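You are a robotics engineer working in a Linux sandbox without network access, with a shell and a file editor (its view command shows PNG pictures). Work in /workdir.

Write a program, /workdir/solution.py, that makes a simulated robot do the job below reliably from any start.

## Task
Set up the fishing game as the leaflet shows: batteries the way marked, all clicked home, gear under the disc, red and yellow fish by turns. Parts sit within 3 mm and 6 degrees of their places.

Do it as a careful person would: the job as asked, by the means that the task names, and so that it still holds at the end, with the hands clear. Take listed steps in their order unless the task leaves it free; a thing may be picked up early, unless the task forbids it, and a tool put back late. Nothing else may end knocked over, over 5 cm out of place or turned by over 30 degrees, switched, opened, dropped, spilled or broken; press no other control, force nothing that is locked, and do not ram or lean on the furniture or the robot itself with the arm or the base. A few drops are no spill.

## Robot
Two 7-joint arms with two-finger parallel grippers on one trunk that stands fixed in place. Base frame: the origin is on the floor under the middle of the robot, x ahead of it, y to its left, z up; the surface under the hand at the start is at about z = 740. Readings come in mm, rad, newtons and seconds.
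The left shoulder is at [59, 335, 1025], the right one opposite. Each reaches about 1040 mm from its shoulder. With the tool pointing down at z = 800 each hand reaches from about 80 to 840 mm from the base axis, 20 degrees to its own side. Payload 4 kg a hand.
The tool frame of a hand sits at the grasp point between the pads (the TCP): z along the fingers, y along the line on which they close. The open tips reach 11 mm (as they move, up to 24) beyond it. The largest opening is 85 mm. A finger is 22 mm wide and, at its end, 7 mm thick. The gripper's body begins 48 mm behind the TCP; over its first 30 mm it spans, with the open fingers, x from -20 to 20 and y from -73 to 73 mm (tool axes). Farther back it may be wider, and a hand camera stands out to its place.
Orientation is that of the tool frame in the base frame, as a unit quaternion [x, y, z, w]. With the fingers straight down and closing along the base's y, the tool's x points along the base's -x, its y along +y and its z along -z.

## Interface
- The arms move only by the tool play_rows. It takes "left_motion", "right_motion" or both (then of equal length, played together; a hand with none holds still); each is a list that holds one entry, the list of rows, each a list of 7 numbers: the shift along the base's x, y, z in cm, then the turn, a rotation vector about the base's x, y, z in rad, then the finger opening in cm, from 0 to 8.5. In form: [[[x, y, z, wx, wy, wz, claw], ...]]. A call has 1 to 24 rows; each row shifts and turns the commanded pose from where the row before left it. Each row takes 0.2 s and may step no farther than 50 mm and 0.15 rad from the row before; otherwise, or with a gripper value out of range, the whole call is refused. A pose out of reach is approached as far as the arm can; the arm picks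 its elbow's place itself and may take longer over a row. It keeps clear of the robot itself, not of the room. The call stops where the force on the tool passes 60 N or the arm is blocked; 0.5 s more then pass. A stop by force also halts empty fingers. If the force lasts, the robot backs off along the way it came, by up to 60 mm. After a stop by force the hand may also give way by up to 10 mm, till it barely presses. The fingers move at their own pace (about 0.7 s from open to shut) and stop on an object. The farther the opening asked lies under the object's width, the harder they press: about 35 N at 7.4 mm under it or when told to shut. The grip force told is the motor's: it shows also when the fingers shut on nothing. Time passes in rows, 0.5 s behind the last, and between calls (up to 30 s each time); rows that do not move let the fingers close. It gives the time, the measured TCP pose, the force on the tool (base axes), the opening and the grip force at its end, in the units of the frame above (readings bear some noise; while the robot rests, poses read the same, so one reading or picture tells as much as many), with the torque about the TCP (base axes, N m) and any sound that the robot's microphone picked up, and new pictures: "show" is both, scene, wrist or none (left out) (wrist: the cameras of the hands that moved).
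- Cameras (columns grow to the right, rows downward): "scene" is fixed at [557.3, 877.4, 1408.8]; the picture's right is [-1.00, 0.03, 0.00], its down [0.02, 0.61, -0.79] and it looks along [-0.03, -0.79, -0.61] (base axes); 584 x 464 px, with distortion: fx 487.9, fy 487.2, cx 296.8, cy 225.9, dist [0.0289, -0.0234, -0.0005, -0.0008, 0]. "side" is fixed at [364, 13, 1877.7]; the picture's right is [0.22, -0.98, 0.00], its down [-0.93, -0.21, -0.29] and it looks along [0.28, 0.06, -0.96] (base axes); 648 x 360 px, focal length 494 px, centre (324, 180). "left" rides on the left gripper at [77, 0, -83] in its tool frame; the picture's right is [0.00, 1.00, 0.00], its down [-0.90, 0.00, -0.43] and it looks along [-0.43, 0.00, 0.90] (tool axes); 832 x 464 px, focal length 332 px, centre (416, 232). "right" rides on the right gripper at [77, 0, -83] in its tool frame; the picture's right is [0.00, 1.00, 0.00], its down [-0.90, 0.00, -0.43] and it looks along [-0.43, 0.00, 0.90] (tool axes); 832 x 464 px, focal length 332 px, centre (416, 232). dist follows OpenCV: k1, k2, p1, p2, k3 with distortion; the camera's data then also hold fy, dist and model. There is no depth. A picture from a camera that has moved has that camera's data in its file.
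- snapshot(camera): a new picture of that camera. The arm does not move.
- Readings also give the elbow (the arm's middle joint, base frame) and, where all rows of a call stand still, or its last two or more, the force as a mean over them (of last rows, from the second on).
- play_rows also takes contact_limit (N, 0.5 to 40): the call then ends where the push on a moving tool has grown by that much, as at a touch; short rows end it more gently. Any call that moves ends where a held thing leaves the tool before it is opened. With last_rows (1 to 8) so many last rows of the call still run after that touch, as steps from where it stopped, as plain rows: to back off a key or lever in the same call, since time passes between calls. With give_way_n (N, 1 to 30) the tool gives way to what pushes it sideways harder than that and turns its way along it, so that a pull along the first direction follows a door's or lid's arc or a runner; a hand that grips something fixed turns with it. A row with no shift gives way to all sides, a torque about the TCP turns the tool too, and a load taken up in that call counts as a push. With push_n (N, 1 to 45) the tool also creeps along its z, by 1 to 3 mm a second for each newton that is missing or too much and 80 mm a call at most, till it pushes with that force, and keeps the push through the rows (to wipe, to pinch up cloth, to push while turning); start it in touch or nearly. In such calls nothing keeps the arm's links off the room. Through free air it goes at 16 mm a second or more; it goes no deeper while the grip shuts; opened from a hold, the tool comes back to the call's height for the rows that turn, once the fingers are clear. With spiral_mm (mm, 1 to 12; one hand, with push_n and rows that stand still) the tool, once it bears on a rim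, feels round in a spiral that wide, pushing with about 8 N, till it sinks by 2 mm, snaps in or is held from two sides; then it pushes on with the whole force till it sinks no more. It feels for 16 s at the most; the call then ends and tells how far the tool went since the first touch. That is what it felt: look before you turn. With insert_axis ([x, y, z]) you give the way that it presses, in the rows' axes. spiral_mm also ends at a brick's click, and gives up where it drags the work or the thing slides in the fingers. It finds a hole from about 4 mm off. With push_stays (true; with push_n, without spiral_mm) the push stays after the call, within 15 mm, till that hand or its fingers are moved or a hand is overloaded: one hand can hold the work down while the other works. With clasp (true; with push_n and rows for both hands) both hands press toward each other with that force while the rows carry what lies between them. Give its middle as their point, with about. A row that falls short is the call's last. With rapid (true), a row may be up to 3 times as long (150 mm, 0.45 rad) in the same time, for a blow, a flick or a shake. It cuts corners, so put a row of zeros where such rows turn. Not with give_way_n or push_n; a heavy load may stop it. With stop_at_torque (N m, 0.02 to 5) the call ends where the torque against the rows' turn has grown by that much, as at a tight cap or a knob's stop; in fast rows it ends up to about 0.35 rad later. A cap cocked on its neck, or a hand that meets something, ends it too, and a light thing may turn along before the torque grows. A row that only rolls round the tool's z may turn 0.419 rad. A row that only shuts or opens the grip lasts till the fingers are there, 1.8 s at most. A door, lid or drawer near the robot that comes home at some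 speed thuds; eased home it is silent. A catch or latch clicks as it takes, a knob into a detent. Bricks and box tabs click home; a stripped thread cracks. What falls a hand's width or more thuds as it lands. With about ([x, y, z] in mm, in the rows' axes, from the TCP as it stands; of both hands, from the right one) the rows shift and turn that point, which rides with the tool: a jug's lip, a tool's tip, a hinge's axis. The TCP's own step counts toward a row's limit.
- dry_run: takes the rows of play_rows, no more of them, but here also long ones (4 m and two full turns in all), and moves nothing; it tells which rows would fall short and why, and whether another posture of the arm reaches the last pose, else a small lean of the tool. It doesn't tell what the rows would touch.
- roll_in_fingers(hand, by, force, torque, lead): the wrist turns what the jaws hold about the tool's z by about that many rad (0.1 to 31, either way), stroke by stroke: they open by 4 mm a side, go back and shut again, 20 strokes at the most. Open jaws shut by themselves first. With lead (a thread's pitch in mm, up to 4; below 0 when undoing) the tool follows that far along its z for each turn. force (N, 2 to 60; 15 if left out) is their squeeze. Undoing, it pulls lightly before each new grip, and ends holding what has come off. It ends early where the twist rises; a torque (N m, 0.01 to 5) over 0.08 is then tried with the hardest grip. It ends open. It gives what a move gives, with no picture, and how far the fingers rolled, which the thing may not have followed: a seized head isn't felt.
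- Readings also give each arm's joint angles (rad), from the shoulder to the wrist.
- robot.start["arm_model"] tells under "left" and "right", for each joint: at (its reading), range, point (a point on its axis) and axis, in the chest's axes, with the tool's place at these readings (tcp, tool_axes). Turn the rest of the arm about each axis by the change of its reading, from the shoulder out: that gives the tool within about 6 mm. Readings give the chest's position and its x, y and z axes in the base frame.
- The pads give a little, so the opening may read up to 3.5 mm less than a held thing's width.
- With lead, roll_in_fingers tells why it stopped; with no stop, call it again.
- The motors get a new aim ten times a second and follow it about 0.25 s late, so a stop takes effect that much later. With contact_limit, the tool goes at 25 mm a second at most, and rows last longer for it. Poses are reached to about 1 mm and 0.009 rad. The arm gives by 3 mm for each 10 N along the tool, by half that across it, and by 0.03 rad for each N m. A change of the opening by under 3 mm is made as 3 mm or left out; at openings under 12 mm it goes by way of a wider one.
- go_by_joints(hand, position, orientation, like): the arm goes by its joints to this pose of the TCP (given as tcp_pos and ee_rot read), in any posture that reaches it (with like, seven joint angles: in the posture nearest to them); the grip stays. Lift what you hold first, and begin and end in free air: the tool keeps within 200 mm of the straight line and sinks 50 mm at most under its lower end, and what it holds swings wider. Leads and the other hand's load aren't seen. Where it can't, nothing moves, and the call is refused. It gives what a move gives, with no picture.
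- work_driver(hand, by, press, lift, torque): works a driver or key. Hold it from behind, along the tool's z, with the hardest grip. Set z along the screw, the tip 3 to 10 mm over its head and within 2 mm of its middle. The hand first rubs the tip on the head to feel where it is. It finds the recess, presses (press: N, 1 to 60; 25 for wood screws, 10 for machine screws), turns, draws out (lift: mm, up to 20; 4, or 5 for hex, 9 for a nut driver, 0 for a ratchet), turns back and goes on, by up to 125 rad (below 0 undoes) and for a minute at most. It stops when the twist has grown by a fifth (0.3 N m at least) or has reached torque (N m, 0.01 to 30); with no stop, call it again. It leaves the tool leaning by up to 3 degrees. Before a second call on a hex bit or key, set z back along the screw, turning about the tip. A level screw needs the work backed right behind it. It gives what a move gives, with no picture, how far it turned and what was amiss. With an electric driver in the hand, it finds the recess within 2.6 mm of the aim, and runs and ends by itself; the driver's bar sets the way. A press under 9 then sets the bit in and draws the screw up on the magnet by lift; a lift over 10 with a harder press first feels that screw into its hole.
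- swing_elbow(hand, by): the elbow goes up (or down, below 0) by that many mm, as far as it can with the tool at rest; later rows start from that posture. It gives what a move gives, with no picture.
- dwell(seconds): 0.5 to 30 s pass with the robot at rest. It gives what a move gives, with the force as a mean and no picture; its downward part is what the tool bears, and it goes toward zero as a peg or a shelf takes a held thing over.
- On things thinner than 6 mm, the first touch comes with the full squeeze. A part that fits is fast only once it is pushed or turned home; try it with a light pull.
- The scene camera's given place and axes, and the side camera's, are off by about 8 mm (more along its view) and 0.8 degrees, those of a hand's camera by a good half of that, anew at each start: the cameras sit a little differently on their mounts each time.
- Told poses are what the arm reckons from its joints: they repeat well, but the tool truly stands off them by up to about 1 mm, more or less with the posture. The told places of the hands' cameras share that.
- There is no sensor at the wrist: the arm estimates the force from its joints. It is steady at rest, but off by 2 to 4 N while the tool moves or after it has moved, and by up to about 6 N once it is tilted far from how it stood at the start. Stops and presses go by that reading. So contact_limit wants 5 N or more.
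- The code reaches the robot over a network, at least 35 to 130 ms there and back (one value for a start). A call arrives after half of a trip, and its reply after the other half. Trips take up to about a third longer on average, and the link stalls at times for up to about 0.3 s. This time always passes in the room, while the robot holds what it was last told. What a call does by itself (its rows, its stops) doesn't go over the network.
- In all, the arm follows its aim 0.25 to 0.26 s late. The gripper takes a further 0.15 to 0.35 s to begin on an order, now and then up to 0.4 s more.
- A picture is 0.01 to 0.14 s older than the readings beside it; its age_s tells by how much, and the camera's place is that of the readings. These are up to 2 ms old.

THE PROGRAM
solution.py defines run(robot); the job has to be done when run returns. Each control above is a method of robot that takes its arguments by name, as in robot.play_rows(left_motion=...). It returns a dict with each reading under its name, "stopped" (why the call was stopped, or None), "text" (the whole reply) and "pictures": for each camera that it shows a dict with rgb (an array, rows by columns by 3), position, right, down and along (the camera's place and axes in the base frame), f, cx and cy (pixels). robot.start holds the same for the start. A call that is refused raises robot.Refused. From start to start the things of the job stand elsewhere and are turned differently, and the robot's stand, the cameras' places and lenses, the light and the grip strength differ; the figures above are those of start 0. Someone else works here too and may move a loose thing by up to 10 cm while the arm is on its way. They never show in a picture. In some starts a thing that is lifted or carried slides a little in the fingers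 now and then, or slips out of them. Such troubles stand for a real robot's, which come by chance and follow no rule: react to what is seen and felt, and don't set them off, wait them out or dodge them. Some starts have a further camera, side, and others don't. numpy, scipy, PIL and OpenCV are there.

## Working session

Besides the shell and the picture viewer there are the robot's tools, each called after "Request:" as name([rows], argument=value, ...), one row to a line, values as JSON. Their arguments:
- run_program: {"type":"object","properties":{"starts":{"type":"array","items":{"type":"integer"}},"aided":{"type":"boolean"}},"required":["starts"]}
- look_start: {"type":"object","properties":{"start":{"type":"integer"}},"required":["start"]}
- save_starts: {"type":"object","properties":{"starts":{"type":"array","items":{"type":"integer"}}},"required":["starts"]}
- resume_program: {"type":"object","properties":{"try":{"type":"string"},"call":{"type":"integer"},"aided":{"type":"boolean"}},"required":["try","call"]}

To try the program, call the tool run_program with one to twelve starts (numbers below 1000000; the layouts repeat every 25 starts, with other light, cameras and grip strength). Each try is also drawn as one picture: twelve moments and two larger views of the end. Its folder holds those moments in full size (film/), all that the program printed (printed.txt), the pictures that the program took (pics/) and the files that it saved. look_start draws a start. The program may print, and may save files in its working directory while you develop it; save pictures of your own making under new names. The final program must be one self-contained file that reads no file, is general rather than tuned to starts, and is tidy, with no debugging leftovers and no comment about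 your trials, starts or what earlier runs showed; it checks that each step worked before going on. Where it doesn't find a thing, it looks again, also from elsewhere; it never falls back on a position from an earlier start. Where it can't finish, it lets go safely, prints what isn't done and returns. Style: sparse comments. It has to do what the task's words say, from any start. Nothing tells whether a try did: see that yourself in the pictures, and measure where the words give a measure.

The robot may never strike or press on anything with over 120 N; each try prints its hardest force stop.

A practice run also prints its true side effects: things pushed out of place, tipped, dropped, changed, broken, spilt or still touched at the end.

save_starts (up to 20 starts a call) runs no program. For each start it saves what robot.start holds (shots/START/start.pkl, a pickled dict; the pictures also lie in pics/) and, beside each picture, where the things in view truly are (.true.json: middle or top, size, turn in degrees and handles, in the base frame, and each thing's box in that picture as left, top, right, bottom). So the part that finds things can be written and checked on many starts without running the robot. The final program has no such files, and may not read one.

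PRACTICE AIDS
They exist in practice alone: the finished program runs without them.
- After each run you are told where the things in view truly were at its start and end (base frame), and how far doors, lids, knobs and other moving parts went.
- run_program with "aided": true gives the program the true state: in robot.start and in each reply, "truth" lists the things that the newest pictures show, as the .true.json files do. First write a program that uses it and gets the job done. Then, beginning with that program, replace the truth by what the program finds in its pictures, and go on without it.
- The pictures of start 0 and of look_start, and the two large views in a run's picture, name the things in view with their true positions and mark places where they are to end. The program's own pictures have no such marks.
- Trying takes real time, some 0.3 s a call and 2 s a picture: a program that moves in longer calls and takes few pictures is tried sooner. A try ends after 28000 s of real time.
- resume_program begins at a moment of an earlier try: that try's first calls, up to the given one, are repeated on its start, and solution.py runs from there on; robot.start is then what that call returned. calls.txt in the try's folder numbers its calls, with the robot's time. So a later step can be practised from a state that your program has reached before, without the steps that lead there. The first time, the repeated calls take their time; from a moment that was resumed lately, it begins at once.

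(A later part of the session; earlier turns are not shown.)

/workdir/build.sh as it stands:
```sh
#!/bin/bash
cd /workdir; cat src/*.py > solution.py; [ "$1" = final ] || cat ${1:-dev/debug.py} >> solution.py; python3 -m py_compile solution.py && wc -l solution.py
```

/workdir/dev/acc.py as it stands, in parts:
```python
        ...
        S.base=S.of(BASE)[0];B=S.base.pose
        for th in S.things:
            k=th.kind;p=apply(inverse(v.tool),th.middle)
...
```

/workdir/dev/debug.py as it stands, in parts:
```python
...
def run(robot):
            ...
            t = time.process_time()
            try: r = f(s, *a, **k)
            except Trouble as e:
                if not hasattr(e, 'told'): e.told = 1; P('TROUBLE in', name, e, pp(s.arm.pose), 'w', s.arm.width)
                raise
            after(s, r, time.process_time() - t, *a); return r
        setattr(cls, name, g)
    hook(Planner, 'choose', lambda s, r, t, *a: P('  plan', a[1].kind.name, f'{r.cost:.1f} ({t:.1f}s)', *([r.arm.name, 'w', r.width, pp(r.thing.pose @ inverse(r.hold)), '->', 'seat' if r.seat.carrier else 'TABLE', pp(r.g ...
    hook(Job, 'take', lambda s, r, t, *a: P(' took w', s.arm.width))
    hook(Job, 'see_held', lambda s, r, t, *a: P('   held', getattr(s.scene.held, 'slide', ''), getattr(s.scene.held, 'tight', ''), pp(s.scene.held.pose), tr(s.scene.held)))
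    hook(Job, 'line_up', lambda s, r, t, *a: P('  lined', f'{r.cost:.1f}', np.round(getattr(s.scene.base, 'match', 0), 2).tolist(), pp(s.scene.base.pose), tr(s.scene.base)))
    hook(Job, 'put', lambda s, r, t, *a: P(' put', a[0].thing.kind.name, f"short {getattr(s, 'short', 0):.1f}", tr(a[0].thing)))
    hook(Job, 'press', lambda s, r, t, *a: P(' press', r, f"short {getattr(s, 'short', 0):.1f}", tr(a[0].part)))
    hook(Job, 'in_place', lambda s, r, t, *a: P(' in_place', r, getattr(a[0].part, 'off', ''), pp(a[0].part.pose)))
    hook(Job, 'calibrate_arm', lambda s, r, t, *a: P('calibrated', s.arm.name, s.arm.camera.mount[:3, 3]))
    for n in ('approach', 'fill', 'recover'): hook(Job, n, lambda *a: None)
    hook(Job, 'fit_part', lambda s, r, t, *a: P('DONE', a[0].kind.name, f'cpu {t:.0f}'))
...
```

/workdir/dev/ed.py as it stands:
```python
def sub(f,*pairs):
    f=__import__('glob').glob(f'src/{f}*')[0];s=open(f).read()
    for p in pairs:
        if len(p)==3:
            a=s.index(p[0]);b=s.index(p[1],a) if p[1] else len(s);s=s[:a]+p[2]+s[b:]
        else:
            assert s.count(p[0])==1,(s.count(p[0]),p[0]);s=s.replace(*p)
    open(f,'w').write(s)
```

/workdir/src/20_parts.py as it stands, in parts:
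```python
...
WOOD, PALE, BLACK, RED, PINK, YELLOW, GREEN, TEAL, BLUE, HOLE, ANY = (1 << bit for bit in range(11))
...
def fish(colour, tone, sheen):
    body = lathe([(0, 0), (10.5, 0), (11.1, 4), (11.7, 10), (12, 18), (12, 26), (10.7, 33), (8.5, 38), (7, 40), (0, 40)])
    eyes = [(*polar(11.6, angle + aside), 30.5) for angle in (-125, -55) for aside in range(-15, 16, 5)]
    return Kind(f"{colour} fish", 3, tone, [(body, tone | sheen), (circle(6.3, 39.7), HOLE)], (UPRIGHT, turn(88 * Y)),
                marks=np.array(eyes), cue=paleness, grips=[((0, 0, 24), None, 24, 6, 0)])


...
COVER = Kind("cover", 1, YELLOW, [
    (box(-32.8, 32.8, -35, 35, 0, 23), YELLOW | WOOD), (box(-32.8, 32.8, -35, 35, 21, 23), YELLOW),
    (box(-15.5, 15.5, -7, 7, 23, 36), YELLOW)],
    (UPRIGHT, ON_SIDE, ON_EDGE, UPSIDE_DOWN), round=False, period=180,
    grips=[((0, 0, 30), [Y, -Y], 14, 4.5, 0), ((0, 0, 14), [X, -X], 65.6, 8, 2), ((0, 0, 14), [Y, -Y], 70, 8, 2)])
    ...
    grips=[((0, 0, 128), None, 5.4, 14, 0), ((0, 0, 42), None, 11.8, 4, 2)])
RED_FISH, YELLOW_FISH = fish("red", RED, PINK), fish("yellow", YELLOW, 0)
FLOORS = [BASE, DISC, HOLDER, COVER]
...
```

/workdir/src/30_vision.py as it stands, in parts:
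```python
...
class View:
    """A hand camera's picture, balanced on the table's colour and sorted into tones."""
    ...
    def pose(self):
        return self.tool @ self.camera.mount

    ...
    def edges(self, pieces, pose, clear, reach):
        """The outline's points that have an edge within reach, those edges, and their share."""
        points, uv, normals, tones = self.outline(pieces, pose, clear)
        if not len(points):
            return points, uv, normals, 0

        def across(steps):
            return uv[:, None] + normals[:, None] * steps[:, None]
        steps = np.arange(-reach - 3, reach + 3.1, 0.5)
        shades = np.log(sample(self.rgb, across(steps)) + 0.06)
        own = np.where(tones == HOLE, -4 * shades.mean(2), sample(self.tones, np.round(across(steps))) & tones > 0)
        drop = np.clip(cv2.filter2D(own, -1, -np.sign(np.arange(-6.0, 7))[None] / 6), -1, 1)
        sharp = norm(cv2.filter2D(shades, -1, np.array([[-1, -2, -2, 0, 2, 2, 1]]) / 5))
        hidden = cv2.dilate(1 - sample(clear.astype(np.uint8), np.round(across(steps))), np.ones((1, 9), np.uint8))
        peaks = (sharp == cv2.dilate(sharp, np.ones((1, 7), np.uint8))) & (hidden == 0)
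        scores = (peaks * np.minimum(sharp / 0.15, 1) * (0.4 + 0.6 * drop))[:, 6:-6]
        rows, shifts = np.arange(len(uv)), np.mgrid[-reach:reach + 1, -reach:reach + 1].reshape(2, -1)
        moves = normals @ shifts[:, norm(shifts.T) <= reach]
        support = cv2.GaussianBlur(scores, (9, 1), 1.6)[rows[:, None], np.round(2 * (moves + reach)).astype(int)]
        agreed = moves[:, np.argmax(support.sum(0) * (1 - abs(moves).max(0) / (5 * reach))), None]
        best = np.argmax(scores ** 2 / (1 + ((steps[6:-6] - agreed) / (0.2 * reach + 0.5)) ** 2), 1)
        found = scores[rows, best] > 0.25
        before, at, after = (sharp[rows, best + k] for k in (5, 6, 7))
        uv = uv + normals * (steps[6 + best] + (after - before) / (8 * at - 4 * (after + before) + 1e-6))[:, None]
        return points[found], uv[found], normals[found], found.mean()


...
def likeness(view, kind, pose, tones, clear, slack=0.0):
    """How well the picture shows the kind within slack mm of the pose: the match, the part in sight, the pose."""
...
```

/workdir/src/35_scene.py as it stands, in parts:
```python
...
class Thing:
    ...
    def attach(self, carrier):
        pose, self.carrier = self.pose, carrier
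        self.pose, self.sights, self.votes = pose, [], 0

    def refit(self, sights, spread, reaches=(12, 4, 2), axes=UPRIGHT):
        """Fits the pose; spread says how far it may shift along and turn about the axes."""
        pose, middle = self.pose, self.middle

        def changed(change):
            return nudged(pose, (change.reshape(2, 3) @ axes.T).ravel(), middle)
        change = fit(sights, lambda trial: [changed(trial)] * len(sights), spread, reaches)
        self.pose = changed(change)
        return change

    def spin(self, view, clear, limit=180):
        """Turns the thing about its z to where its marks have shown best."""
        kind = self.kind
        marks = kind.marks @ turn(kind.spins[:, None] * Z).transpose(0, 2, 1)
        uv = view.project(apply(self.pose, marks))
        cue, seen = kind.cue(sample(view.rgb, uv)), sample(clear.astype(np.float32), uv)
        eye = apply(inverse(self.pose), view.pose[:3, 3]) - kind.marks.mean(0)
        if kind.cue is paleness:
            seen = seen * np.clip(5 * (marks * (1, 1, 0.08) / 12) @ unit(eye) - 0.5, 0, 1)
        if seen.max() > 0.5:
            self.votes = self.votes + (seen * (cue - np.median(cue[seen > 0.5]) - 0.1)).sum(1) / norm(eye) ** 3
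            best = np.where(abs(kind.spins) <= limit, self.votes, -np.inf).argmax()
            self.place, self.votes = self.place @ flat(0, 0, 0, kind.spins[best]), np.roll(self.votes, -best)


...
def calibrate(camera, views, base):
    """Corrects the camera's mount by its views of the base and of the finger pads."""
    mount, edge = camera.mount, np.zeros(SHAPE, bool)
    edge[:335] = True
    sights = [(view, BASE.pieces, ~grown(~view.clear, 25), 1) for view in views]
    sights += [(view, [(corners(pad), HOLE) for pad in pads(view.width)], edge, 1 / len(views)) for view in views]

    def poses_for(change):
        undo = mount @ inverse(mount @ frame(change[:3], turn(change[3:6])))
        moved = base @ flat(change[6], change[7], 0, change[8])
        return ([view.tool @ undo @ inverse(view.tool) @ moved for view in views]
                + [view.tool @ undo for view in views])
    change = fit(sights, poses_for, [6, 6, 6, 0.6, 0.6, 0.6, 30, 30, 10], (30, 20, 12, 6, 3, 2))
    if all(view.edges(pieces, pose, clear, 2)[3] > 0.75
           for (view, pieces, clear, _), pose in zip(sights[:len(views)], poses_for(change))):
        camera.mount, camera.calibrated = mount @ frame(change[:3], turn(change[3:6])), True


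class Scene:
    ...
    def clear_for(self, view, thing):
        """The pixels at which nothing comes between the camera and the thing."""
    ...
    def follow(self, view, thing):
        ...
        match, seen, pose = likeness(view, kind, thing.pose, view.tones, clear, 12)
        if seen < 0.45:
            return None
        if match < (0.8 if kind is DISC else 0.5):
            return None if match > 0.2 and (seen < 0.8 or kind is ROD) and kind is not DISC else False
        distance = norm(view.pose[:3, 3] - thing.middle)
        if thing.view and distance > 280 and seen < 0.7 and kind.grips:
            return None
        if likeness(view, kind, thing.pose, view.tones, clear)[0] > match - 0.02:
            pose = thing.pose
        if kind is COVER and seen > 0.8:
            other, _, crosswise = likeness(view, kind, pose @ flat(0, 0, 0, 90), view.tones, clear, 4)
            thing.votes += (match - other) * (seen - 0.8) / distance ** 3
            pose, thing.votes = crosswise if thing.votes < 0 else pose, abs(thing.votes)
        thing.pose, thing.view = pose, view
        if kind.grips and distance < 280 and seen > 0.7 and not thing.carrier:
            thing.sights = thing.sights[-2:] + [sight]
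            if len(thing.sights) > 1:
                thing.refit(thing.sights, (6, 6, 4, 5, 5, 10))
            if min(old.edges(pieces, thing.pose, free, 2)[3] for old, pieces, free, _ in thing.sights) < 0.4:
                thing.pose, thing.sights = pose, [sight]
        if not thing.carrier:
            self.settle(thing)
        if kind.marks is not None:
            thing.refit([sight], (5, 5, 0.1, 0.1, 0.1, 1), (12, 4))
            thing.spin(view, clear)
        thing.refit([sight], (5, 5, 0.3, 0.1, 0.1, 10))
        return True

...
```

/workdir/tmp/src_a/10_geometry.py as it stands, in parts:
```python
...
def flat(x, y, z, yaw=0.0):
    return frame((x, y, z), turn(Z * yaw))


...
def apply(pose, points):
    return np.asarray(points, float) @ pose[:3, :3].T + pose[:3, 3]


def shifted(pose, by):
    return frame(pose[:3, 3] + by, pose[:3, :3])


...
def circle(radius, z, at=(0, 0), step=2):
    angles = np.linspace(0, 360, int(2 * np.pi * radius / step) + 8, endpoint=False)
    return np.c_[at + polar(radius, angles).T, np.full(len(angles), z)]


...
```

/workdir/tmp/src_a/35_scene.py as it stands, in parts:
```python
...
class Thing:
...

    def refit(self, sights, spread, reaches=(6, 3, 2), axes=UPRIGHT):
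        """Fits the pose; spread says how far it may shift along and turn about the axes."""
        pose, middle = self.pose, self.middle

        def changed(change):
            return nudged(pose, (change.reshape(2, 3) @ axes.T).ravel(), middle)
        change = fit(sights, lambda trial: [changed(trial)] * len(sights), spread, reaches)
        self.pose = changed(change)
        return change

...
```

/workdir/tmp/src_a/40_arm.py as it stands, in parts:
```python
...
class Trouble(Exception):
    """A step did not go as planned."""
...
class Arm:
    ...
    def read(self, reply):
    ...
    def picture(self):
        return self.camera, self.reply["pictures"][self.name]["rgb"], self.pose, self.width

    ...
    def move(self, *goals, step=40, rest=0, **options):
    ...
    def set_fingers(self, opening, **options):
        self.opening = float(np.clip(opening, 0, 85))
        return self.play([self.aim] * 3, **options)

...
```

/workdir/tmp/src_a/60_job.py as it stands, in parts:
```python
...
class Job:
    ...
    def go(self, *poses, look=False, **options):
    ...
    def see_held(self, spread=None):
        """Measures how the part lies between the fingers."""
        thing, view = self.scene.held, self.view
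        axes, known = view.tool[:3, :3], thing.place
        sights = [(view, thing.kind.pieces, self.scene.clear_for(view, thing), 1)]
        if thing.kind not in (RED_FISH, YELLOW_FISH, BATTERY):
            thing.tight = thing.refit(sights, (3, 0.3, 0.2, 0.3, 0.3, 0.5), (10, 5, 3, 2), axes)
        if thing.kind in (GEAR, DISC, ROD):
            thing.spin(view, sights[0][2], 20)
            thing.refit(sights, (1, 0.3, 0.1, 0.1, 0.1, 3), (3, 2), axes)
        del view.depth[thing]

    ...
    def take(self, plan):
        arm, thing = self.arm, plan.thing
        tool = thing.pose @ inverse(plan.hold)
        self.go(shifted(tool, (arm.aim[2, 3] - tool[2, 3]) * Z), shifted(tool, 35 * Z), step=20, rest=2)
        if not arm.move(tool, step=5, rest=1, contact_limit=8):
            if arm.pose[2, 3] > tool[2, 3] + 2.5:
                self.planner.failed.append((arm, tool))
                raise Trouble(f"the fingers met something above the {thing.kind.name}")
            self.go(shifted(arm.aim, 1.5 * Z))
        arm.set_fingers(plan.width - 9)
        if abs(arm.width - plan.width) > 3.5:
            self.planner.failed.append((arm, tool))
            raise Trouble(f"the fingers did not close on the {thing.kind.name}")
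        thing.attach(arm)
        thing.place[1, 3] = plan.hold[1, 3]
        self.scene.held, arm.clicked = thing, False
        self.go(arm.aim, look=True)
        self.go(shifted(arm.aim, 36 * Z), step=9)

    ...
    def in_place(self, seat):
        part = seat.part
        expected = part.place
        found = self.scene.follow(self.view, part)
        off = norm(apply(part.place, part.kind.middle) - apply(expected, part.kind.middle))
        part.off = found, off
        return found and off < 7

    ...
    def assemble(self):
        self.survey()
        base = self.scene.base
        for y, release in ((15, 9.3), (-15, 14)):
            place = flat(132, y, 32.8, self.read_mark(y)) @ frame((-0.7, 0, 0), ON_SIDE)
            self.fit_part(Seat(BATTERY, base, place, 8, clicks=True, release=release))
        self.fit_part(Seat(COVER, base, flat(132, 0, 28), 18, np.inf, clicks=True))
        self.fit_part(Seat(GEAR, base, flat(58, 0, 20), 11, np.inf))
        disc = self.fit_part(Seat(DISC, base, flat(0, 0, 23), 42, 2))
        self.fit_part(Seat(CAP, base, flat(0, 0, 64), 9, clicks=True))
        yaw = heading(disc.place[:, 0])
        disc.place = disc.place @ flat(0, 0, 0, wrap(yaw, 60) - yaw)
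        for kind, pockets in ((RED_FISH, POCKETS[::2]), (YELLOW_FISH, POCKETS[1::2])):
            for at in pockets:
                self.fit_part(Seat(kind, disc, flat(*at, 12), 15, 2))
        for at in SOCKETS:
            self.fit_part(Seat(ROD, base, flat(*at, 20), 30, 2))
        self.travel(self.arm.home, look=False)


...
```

View /workdir/tmp/a.png

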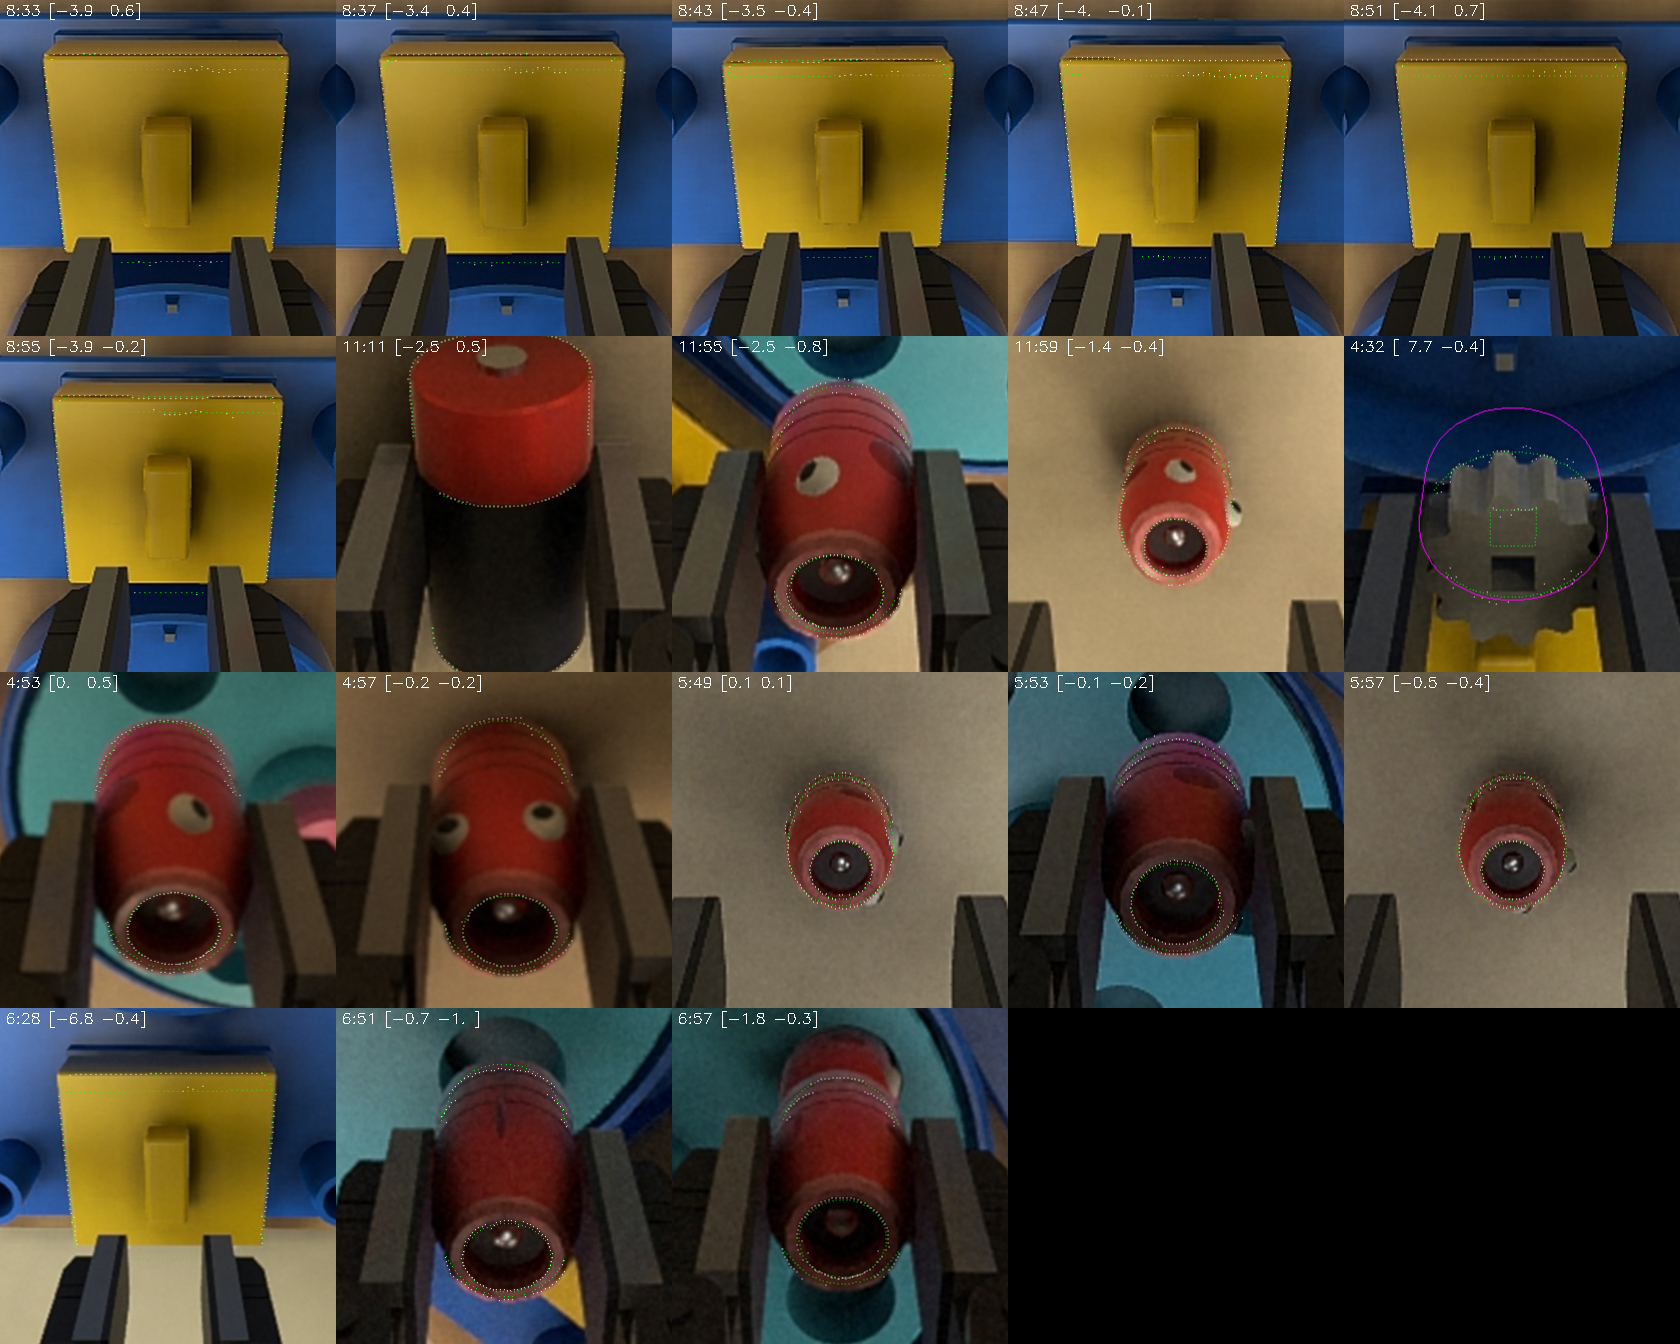

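```bash
cd /workdir && cat > tmp/e.py <<'E'
exec(open('dev/ed.py').read())
sub('30',("normals[found], found.mean()","normals[found], np.clip(2 * scores[rows, best] - 0.5, 0, 1).mean()"))
sub('20',("(circle(6.3, 39.7), HOLE)","(circle(6.6, 39.9), HOLE)"),('fish("red", RED, PINK)','fish("red", RED, PINK)'))
sub('35',("        if likeness(view, kind, thing.pose, view.tones, clear)[0] > match - 0.02:\n            pose = thing.pose\n",""),
("        thing.pose, thing.view = pose, view\n","""        fits = []
        for thing.pose in (shifted(pose, thing.middle - apply(pose, kind.middle)), pose):
            thing.refit([sight], (5, 5, 0.1, 0.1, 0.1, 1 if kind.round else 10))
            fits.append((view.edges(kind.pieces, thing.pose, clear, 1)[3], thing.pose))
        thing.pose = pose = max(fits, key=first)[1]
        thing.view = view
"""),("            thing.refit([sight], (5, 5, 0.1, 0.1, 0.1, 1), (12, 4))\n",""),
("        thing.refit([sight], (5, 5, 0.3, 0.1, 0.1, 10))\n","        thing.refit([sight], (5, 5, 0.3, 0.1, 0.1, 10), (4, 2))\n"),
("reaches=(12, 4, 2), axes","reaches=(6, 3, 2), axes"))
E
python3 tmp/e.py; N=62 python3 dev/acc.py '010*' 009_start8 | grep -v -E "disc|cap"; cp src/30_vision.py tmp/30.py; sed -i 's/        agreed = moves\[/        agreed = 0 * moves[/' src/30*;  N=62 python3 dev/acc.py '010*' 009_start8| grep -v -E "disc|cap"; cp tmp/30.py src/30_vision.py
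```

```text
('base', 'table') 189 none 0 false 0 mean [-0.28 -0.11] sd [0.55 0.44] max [1.69 1.66]
('battery', 'held') 42 none 0 false 0 mean [-0.09  0.09] sd [0.76 0.5 ] max [2.47 1.15]
('battery', 'seat') 131 none 88 false 16 mean [0.24 0.21] sd [0.85 0.57] max [1.65 1.24]
('battery', 'table') 15 none 0 false 0 mean [-0.35  0.16] sd [0.78 0.5 ] max [1.79 1.13]
('cover', 'held') 28 none 0 false 0 mean [0.18 0.06] sd [0.56 0.43] max [1.08 1.27]
('cover', 'seat') 29 none 0 false 0 mean [0.2 0. ] sd [1.23 0.47] max [4.05 0.92]
('cover', 'table') 9 none 0 false 0 mean [-0.22  0.29] sd [0.53 0.41] max [0.89 0.98]
('gear', 'held') 21 none 2 false 2 mean [-0.49 -0.14] sd [0.55 0.46] max [1.29 0.96]
('gear', 'seat') 32 none 26 false 0 mean [0.17 0.05] sd [0.53 0.39] max [0.83 0.66]
('gear', 'table') 6 none 0 false 0 mean [-0.26 -0.02] sd [0.5  0.29] max [0.79 0.51]
('red fish', 'held') 25 none 0 false 0 mean [-0.87 -0.18] sd [0.85 0.56] max [2.47 1.37]
('red fish', 'seat') 5 none 0 false 0 mean [-0.74 -0.12] sd [0.33 0.5 ] max [1.27 0.85]
('red fish', 'table') 8 none 0 false 0 mean [-1.   -0.22] sd [0.59 0.28] max [2.1  0.55]
009_start8:51 cover seat True [-4.   0.7]
009_start8:55 cover seat True [-3.9 -0.2]
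010_start11:39 gear held False [-2.3  1.6]
010_start9:35 gear held False [2.1 1.1]
('base', 'table') 189 none 0 false 1 mean [-0.3  -0.09] sd [0.58 0.43] max [2.43 1.53]
('battery', 'held') 42 none 0 false 0 mean [-0.09  0.08] sd [0.75 0.5 ] max [2.47 1.15]
('battery', 'seat') 131 none 88 false 16 mean [0.23 0.18] sd [0.85 0.57] max [1.65 1.24]
('battery', 'table') 15 none 0 false 0 mean [-0.35  0.16] sd [0.78 0.5 ] max [1.8  1.13]
('cover', 'held') 28 none 0 false 0 mean [0.18 0.06] sd [0.57 0.44] max [1.08 1.25]
('cover', 'seat') 29 none 0 false 0 mean [0.02 0.  ] sd [1.58 0.47] max [5.29 0.92]
('cover', 'table') 9 none 0 false 0 mean [-0.23  0.29] sd [0.52 0.42] max [0.89 1.01]
('gear', 'held') 21 none 2 false 2 mean [-0.48 -0.14] sd [0.55 0.45] max [1.29 0.94]
('gear', 'seat') 32 none 26 false 0 mean [0.18 0.05] sd [0.53 0.39] max [0.83 0.66]
('gear', 'table') 6 none 0 false 0 mean [-0.28 -0.01] sd [0.52 0.28] max [0.79 0.51]
('red fish', 'held') 25 none 0 false 0 mean [-0.98 -0.2 ] sd [0.96 0.62] max [3.63 1.66]
('red fish', 'seat') 5 none 0 false 0 mean [-0.74 -0.12] sd [0.34 0.49] max [1.3  0.83]
('red fish', 'table') 8 none 0 false 0 mean [-1.   -0.21] sd [0.59 0.28] max [2.1  0.52]
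009_start8:51 cover seat True [-4.   0.7]
009_start8:55 cover seat True [-3.9 -0.2]
009_start8:58 base table False [-2.4  0.1]
010_start11:39 gear held False [-2.3  1.6]
010_start11:56 red fish held True [-3.6 -1.7]
010_start9:29 cover seat True [-5.3 -0.4]
010_start9:35 gear held False [2.1 1.1]
```

```bash
cd /workdir && sed -i 's/^        for th in S.things:/        for th in [t for t in S.things if __import__("os").environ.get("K","") in t.kind.name]:/' dev/acc.py; cp src/20_parts.py tmp/20.py; sed -i 's/fish("red", RED, PINK)/fish("red", RED, PINK|WOOD)/' src/20*; K=fish N=62 python3 dev/acc.py '010*' 009_start17; cp tmp/20.py src/20_parts.py;  sed -i 's/\[(body, tone | sheen), /[(body, ANY),(lathe([(10.7, 33), (8.5, 38), (7, 40)]),tone|sheen), /' src/20*; K=fish N=62 python3 dev/acc.py '010*' 009_start17; cp tmp/20.py src/20_parts.py; K=fish N=62 python3 dev/acc.py '010*' 009_start17
```

```text
('red fish', 'held') 31 none 0 false 0 mean [-0.51 -0.17] sd [1.3  0.52] max [3.46 1.38]
('red fish', 'seat') 5 none 0 false 0 mean [-0.72 -0.12] sd [0.36 0.49] max [1.31 0.81]
('red fish', 'table') 9 none 0 false 0 mean [-0.66 -0.05] sd [0.77 0.41] max [2.11 0.62]
009_start17:52 red fish held True [3.5 0.1]
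('red fish', 'held') 31 none 0 false 0 mean [-0.51 -0.19] sd [1.38 0.53] max [3.51 1.36]
('red fish', 'seat') 5 none 0 false 0 mean [-0.5  -0.21] sd [0.5  0.55] max [1.24 1.01]
('red fish', 'table') 9 none 0 false 0 mean [-0.77 -0.13] sd [0.66 0.32] max [2.05 0.53]
009_start17:52 red fish held True [3.5 0. ]
('red fish', 'held') 31 none 0 false 0 mean [-0.65 -0.16] sd [1.27 0.54] max [3.42 1.38]
('red fish', 'seat') 5 none 0 false 0 mean [-0.72 -0.12] sd [0.36 0.49] max [1.31 0.81]
('red fish', 'table') 9 none 0 false 0 mean [-0.89 -0.13] sd [0.66 0.34] max [2.11 0.52]
009_start17:52 red fish held True [3.4 0.1]
```

```bash
cd /workdir && cat > tmp/e.py <<'E'
exec(open('dev/ed.py').read())
sub('35',("self.pose, self.sights, self.votes = pose, [], 0","self.pose, self.sights, self.votes = pose, [], self.votes / 5"),
("def spin(self, view, clear, limit=180):","def spin(self, view, clear):"),("np.where(abs(kind.spins) <= limit, self.votes, -np.inf).argmax()","self.votes.argmax()"))
sub('60',("        if thing.kind not in (RED_FISH","        del view.depth","""        thing.tight = thing.refit(sights, (3, 0.3, 0.2, 0.3, 0.3, 0.5), (16, 5, 2), axes)
        if thing.kind.marks is not None:
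            thing.spin(view, sights[0][2])
            thing.refit(sights, (1, 0.3, 0.1, 0.1, 0.1, 3), (3, 2), axes)
        thing.slide = round(view.edges(thing.kind.pieces, thing.pose, sights[0][2], 2)[3], 2)
"""),("return found and off < 7","return found and off < (7 if seat.kind is COVER else 3.5)"),
("        if not arm.move(tool, step=5, rest=1, contact_limit=8):","        arm.set_fingers(plan.width - 9)","""        touched = not arm.move(tool, step=5, rest=2, contact_limit=8, show="wrist")
        view = View(*arm.picture())
        if touched and arm.pose[2, 3] > tool[2, 3] + 2.5:
            self.planner.failed.append((arm, tool))
            raise Trouble(f"the fingers met something above the {thing.kind.name}")
        self.pre = view.edges(thing.kind.pieces, thing.pose, self.scene.clear_for(view, thing), 10)[3]
        if self.pre < 0.15:
            raise Trouble(f"the {thing.kind.name} is not between the fingers")
        if touched:
            self.go(shifted(arm.aim, 1.5 * Z))
"""),("flat(*at, 12), 15, 2)","flat(*at, 12), 15, 0.8)"),("flat(*at, 20), 30, 2)","flat(*at, 20), 30, 0.8)"))
sub('35',("clear, 2)[3] > 0.75","clear, 2)[3] > 0.65"))
E
python3 tmp/e.py; sed -i "s/P(' took w', s.arm.width)/P(' took w', s.arm.width, 'pre', round(s.pre, 2))/" dev/debug.py; ./build.sh
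```

```text
1533 solution.py
```

Request:
run_program(starts=[107,112,114,115,116,118], aided=true)

```text
start 107: the program ran to its end; ended at 540 s after 220 calls; force stops 0; side effects: fg fish1 is still touched; picture: runs/011_start107/film.png
truly, at the start (base frame, mm): fishing game base middle [632.0, 19.0, 776.0], turned 90.0 degrees; drive gear middle [540.0, -332.0, 745.0], turned 146.0 degrees; pond disc middle [498.0, 322.0, 760.0], turned -103.0 degrees; red toy fish middle [753.0, 235.0, 760.0], turned 51.0 degrees; yellow toy fish middle [675.0, 190.0, 760.0], turned 93.0 degrees; red toy fish middle [771.0, 387.0, 760.0], turned 57.0 degrees; yellow toy fish middle [530.0, 502.0, 760.0], turned -172.0 degrees; red toy fish middle [576.0, 525.0, 760.0], turned 96.0 degrees; yellow toy fish middle [572.0, 458.0, 760.0], turned 93.0 degrees; toy fishing rod middle [695.0, -203.0, 820.0], turned -111.0 degrees; toy fishing rod middle [674.0, -255.0, 820.0], turned -111.0 degrees; round battery middle [488.0, 28.0, 753.0], turned 159.0 degrees; round battery middle [639.0, -398.0, 753.0], turned 53.0 degrees; battery cover middle [429.0, -69.0, 758.0], turned -50.0 degrees; hub cap middle [460.0, -168.0, 749.0], turned 113.0 degrees; parts holder middle [637.0, -210.0, 760.0], turned -111.0 degrees
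truly, at the end (base frame, mm): fishing game base middle [632.0, 19.0, 776.0], turned 90.0 degrees; drive gear middle [632.0, 35.0, 765.0], turned 180.0 degrees; pond disc middle [633.0, -23.0, 783.0], turned -90.0 degrees; red toy fish middle [485.0, -69.0, 760.0], turned -137.0 degrees; yellow toy fish middle [675.0, 190.0, 760.0], turned 93.0 degrees; red toy fish middle [464.0, -3.0, 760.0], turned 98.0 degrees; yellow toy fish middle [530.0, 502.0, 760.0], turned -172.0 degrees; red toy fish middle [632.0, 32.0, 795.0], turned 86.0 degrees; yellow toy fish middle [572.0, 458.0, 760.0], turned 93.0 degrees; toy fishing rod middle [695.0, -203.0, 820.0], turned -111.0 degrees; toy fishing rod middle [674.0, -255.0, 820.0], turned -111.0 degrees; round battery middle [617.0, 109.0, 773.0], turned 91.0 degrees; round battery middle [647.0, 109.0, 773.0], turned 90.0 degrees; battery cover middle [632.0, 109.0, 786.0], turned -90.0 degrees; hub cap middle [633.0, -23.0, 813.0], turned 128.0 degrees; parts holder middle [637.0, -210.0, 760.0], turned -111.0 degrees
Trying again: the hub cap is not between the fingers.
Trying again: the red fish does not sit in its place.
Trying again: the red fish cannot be lined up as it is held.
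Trying again: the red fish does not go in.
Trying again: the red fish does not go in.
Not done: the red fish could not be fitted.

start 112: the program ran to its end; ended at 678 s after 287 calls; force stops 0; side effects: fg fish2 is still touched; picture: runs/011_start112/film.png
truly, at the start (base frame, mm): fishing game base middle [620.0, -10.0, 776.0], turned -91.0 degrees; drive gear middle [659.0, -414.0, 745.0], turned -55.0 degrees; pond disc middle [664.0, 259.0, 760.0], turned -80.0 degrees; red toy fish middle [816.0, 130.0, 760.0], turned 180.0 degrees; yellow toy fish middle [751.0, 107.0, 760.0], turned -155.0 degrees; red toy fish middle [784.0, 228.0, 760.0], turned -96.0 degrees; yellow toy fish middle [595.0, 400.0, 760.0], turned 171.0 degrees; red toy fish middle [591.0, 467.0, 760.0], turned -16.0 degrees; yellow toy fish middle [731.0, 495.0, 760.0], turned 126.0 degrees; toy fishing rod middle [593.0, -226.0, 820.0], turned -104.0 degrees; toy fishing rod middle [579.0, -280.0, 820.0], turned -104.0 degrees; round battery middle [809.0, -414.0, 753.0], turned 161.0 degrees; round battery middle [657.0, -264.0, 753.0], turned 119.0 degrees; battery cover middle [550.0, -404.0, 758.0], turned 123.0 degrees; hub cap middle [760.0, -222.0, 749.0], turned -93.0 degrees; parts holder middle [537.0, -240.0, 760.0], turned -104.0 degrees
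truly, at the end (base frame, mm): fishing game base middle [620.0, -11.0, 776.0], turned -91.0 degrees; drive gear middle [620.0, -26.0, 765.0], turned -91.0 degrees; pond disc middle [621.0, 31.0, 784.0], turned -96.0 degrees; red toy fish middle [577.0, 63.0, 795.0], turned -96.0 degrees; yellow toy fish middle [622.0, 90.0, 834.0], turned -128.0 degrees; red toy fish middle [669.0, 53.0, 795.0], turned -86.0 degrees; yellow toy fish middle [665.0, 0.0, 795.0], turned -97.0 degrees; red toy fish middle [615.0, -22.0, 796.0], turned -98.0 degrees; yellow toy fish middle [627.0, 84.0, 794.0], turned -155.0 degrees; toy fishing rod middle [593.0, -226.0, 820.0], turned -104.0 degrees; toy fishing rod middle [579.0, -280.0, 820.0], turned -104.0 degrees; round battery middle [634.0, -101.0, 773.0], turned -90.0 degrees; round battery middle [604.0, -100.0, 773.0], turned -91.0 degrees; battery cover middle [619.0, -101.0, 786.0], turned 89.0 degrees; hub cap middle [621.0, 31.0, 814.0], turned -89.0 degrees; fishing game leaflet middle [959.0, 25.0, 873.0], turned -90.0 degrees
Trying again: the red fish cannot be lined up as it is held.
Trying again: the yellow fish does not sit in its place.
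Trying again: the yellow fish cannot be lined up as it is held.
Trying again: the yellow fish does not go in.
Trying again: the yellow fish does not go in.
Not done: the yellow fish could not be fitted.

start 114: the program ran to its end; ended at 917 s after 343 calls; force stops 0; side effects: fg fish2 is still touched; fg fish4 is still touched; picture: runs/011_start114/film.png
truly, at the start (base frame, mm): fishing game base middle [438.0, -73.0, 776.0], turned -90.0 degrees; drive gear middle [595.0, -428.0, 745.0], turned 153.0 degrees; pond disc middle [567.0, 209.0, 760.0], turned -80.0 degrees; red toy fish middle [725.0, 103.0, 760.0], turned -81.0 degrees; yellow toy fish middle [736.0, 163.0, 760.0], turned 170.0 degrees; red toy fish middle [718.0, 263.0, 760.0], turned 13.0 degrees; yellow toy fish middle [621.0, 345.0, 760.0], turned 118.0 degrees; red toy fish middle [566.0, 397.0, 760.0], turned -105.0 degrees; yellow toy fish middle [694.0, 323.0, 760.0], turned 77.0 degrees; toy fishing rod middle [568.0, -300.0, 820.0], turned -113.0 degrees; toy fishing rod middle [546.0, -352.0, 820.0], turned -113.0 degrees; round battery middle [627.0, -48.0, 753.0], turned 95.0 degrees; round battery middle [704.0, -181.0, 753.0], turned 43.0 degrees; battery cover middle [705.0, -276.0, 758.0], turned -139.0 degrees; hub cap middle [698.0, -398.0, 749.0], turned -8.0 degrees; parts holder middle [509.0, -306.0, 760.0], turned -113.0 degrees
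truly, at the end (base frame, mm): fishing game base middle [436.0, -70.0, 776.0], turned -89.0 degrees; drive gear middle [437.0, -87.0, 765.0], turned 92.0 degrees; pond disc middle [435.0, -29.0, 783.0], turned -81.0 degrees; red toy fish middle [385.0, -9.0, 795.0], turned -80.0 degrees; yellow toy fish middle [602.0, 4.0, 803.0], turned 94.0 degrees; red toy fish middle [478.0, 6.0, 795.0], turned -79.0 degrees; yellow toy fish middle [603.0, 5.0, 763.0], turned 88.0 degrees; red toy fish middle [443.0, -82.0, 795.0], turned -69.0 degrees; yellow toy fish middle [486.0, -49.0, 795.0], turned -84.0 degrees; toy fishing rod middle [568.0, -300.0, 820.0], turned -113.0 degrees; toy fishing rod middle [546.0, -352.0, 820.0], turned -113.0 degrees; round battery middle [422.0, -161.0, 773.0], turned -89.0 degrees; round battery middle [452.0, -160.0, 773.0], turned -89.0 degrees; battery cover middle [437.0, -160.0, 786.0], turned -90.0 degrees; hub cap middle [436.0, -29.0, 813.0], turned -17.0 degrees; fishing game leaflet middle [916.0, -29.0, 873.0], turned -92.0 degrees
Trying again: no hand can take the gear.
Trying again: the disc does not go in.
Trying again: the yellow fish does not sit in its place.
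Trying again: the yellow fish does not go in.
Trying again: the yellow fish does not go in.
Trying again: the yellow fish does not go in.
Not done: the yellow fish could not be fitted.

start 115: the program ran to its end; ended at 598 s after 259 calls; force stops 0; side effects: fg fish4 is still touched; picture: runs/011_start115/film.png
truly, at the start (base frame, mm): fishing game base middle [558.0, -60.0, 776.0], turned -17.0 degrees; drive gear middle [689.0, -457.0, 745.0], turned -43.0 degrees; pond disc middle [539.0, 184.0, 760.0], turned -91.0 degrees; red toy fish middle [701.0, 178.0, 760.0], turned 42.0 degrees; yellow toy fish middle [816.0, 103.0, 760.0], turned -30.0 degrees; red toy fish middle [745.0, 251.0, 760.0], turned 79.0 degrees; yellow toy fish middle [598.0, 298.0, 760.0], turned 91.0 degrees; red toy fish middle [616.0, 407.0, 760.0], turned 160.0 degrees; yellow toy fish middle [611.0, 354.0, 760.0], turned -14.0 degrees; toy fishing rod middle [630.0, -242.0, 820.0], turned -89.0 degrees; toy fishing rod middle [631.0, -298.0, 820.0], turned -89.0 degrees; round battery middle [419.0, -298.0, 753.0], turned -76.0 degrees; round battery middle [784.0, -2.0, 753.0], turned -99.0 degrees; battery cover middle [462.0, -444.0, 758.0], turned 156.0 degrees; hub cap middle [767.0, -87.0, 749.0], turned -133.0 degrees; parts holder middle [579.0, -272.0, 760.0], turned -89.0 degrees
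truly, at the end (base frame, mm): fishing game base middle [558.0, -61.0, 776.0], turned -17.0 degrees; drive gear middle [574.0, -66.0, 765.0], turned -20.0 degrees; pond disc middle [518.0, -48.0, 784.0], turned -57.0 degrees; red toy fish middle [573.0, -46.0, 795.0], turned 5.0 degrees; yellow toy fish middle [816.0, 103.0, 760.0], turned -30.0 degrees; red toy fish middle [494.0, -95.0, 797.0], turned 5.0 degrees; yellow toy fish middle [536.0, -4.0, 833.0], turned -2.0 degrees; red toy fish middle [488.0, -3.0, 794.0], turned -43.0 degrees; yellow toy fish middle [542.0, -1.0, 793.0], turned -1.0 degrees; toy fishing rod middle [630.0, -242.0, 820.0], turned -89.0 degrees; toy fishing rod middle [631.0, -298.0, 820.0], turned -89.0 degrees; round battery middle [649.0, -73.0, 773.0], turned -17.0 degrees; round battery middle [640.0, -102.0, 773.0], turned -17.0 degrees; battery cover middle [644.0, -88.0, 786.0], turned 163.0 degrees; hub cap middle [518.0, -48.0, 814.0], turned -73.0 degrees; parts holder middle [579.0, -272.0, 760.0], turned -89.0 degrees
Trying again: the yellow fish does not sit in its place.
Trying again: the yellow fish does not go in.
Trying again: the yellow fish does not go in.
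Trying again: the yellow fish does not go in.
Not done: the yellow fish could not be fitted.

start 116: the program ran to its end; ended at 629 s after 270 calls; force stops 0; side effects: fg fish6 is still touched; picture: runs/011_start116/film.png
truly, at the start (base frame, mm): fishing game base middle [551.0, -116.0, 776.0], turned 3.0 degrees; drive gear middle [587.0, -520.0, 745.0], turned -152.0 degrees; pond disc middle [515.0, 245.0, 760.0], turned -116.0 degrees; red toy fish middle [720.0, 85.0, 760.0], turned -109.0 degrees; yellow toy fish middle [667.0, 222.0, 760.0], turned -16.0 degrees; red toy fish middle [772.0, 195.0, 760.0], turned 76.0 degrees; yellow toy fish middle [515.0, 395.0, 760.0], turned -79.0 degrees; red toy fish middle [670.0, 314.0, 760.0], turned 60.0 degrees; yellow toy fish middle [597.0, 431.0, 760.0], turned 1.0 degrees; toy fishing rod middle [647.0, -257.0, 820.0], turned -90.0 degrees; toy fishing rod middle [647.0, -313.0, 820.0], turned -90.0 degrees; round battery middle [802.0, -162.0, 753.0], turned 142.0 degrees; round battery middle [790.0, -353.0, 753.0], turned 66.0 degrees; battery cover middle [421.0, -348.0, 758.0], turned 12.0 degrees; hub cap middle [433.0, -269.0, 749.0], turned 147.0 degrees; parts holder middle [595.0, -285.0, 760.0], turned -90.0 degrees
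truly, at the end (base frame, mm): fishing game base middle [552.0, -116.0, 776.0], turned 3.0 degrees; pond disc middle [510.0, -119.0, 784.0], turned -112.0 degrees; red toy fish middle [477.0, -77.0, 794.0], turned 11.0 degrees; yellow toy fish middle [530.0, -68.0, 793.0], turned 14.0 degrees; red toy fish middle [490.0, -168.0, 797.0], turned 31.0 degrees; yellow toy fish middle [515.0, 395.0, 760.0], turned -79.0 degrees; red toy fish middle [564.0, -111.0, 794.0], turned 7.0 degrees; yellow toy fish middle [523.0, -69.0, 836.0], turned 83.0 degrees; toy fishing rod middle [647.0, -257.0, 820.0], turned -90.0 degrees; toy fishing rod middle [647.0, -313.0, 820.0], turned -90.0 degrees; round battery middle [642.0, -126.0, 773.0], turned 4.0 degrees; round battery middle [641.0, -96.0, 773.0], turned 4.0 degrees; battery cover middle [641.0, -111.0, 786.0], turned 3.0 degrees; hub cap middle [510.0, -118.0, 814.0], turned 144.0 degrees; parts holder middle [595.0, -285.0, 760.0], turned -90.0 degrees; fishing game leaflet middle [964.0, -70.0, 873.0], turned -90.0 degrees
Trying again: the yellow fish does not sit in its place.
Trying again: the yellow fish does not go in.
Trying again: the yellow fish does not go in.
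Trying again: the yellow fish does not go in.
Not done: the yellow fish could not be fitted.

start 118: the program ran to its end; ended at 621 s after 244 calls; force stops 0; side effects: none; picture: runs/011_start118/film.png
truly, at the start (base frame, mm): fishing game base middle [588.0, -71.0, 776.0], turned -83.0 degrees; drive gear middle [378.0, -277.0, 745.0], turned 112.0 degrees; pond disc middle [596.0, 204.0, 760.0], turned -82.0 degrees; red toy fish middle [731.0, 54.0, 760.0], turned 17.0 degrees; yellow toy fish middle [729.0, 121.0, 760.0], turned -61.0 degrees; red toy fish middle [764.0, 237.0, 760.0], turned -153.0 degrees; yellow toy fish middle [441.0, 312.0, 760.0], turned 39.0 degrees; red toy fish middle [710.0, 347.0, 760.0], turned -101.0 degrees; yellow toy fish middle [649.0, 385.0, 760.0], turned 48.0 degrees; toy fishing rod middle [709.0, -289.0, 820.0], turned -76.0 degrees; toy fishing rod middle [722.0, -343.0, 820.0], turned -76.0 degrees; round battery middle [806.0, -355.0, 753.0], turned 71.0 degrees; round battery middle [779.0, -189.0, 753.0], turned 157.0 degrees; battery cover middle [651.0, -517.0, 758.0], turned -152.0 degrees; hub cap middle [782.0, -72.0, 749.0], turned 4.0 degrees; parts holder middle [666.0, -328.0, 760.0], turned -76.0 degrees
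truly, at the end (base frame, mm): fishing game base middle [588.0, -71.0, 776.0], turned -83.0 degrees; drive gear middle [591.0, -87.0, 765.0], turned 98.0 degrees; pond disc middle [584.0, -30.0, 783.0], turned -83.0 degrees; red toy fish middle [534.0, -9.0, 795.0], turned -82.0 degrees; yellow toy fish middle [634.0, -50.0, 795.0], turned -73.0 degrees; red toy fish middle [627.0, 3.0, 795.0], turned -116.0 degrees; yellow toy fish middle [541.0, -63.0, 795.0], turned -81.0 degrees; red toy fish middle [591.0, -83.0, 795.0], turned -81.0 degrees; yellow toy fish middle [577.0, 24.0, 795.0], turned -120.0 degrees; toy fishing rod middle [662.0, -166.0, 830.0], turned -99.0 degrees; toy fishing rod middle [535.0, -183.0, 830.0], turned -60.0 degrees; round battery middle [585.0, -163.0, 773.0], turned -84.0 degrees; round battery middle [614.0, -159.0, 773.0], turned -82.0 degrees; battery cover middle [599.0, -161.0, 786.0], turned -83.0 degrees; hub cap middle [583.0, -30.0, 814.0], turned 16.0 degrees; parts holder middle [666.0, -328.0, 760.0], turned -76.0 degrees
```

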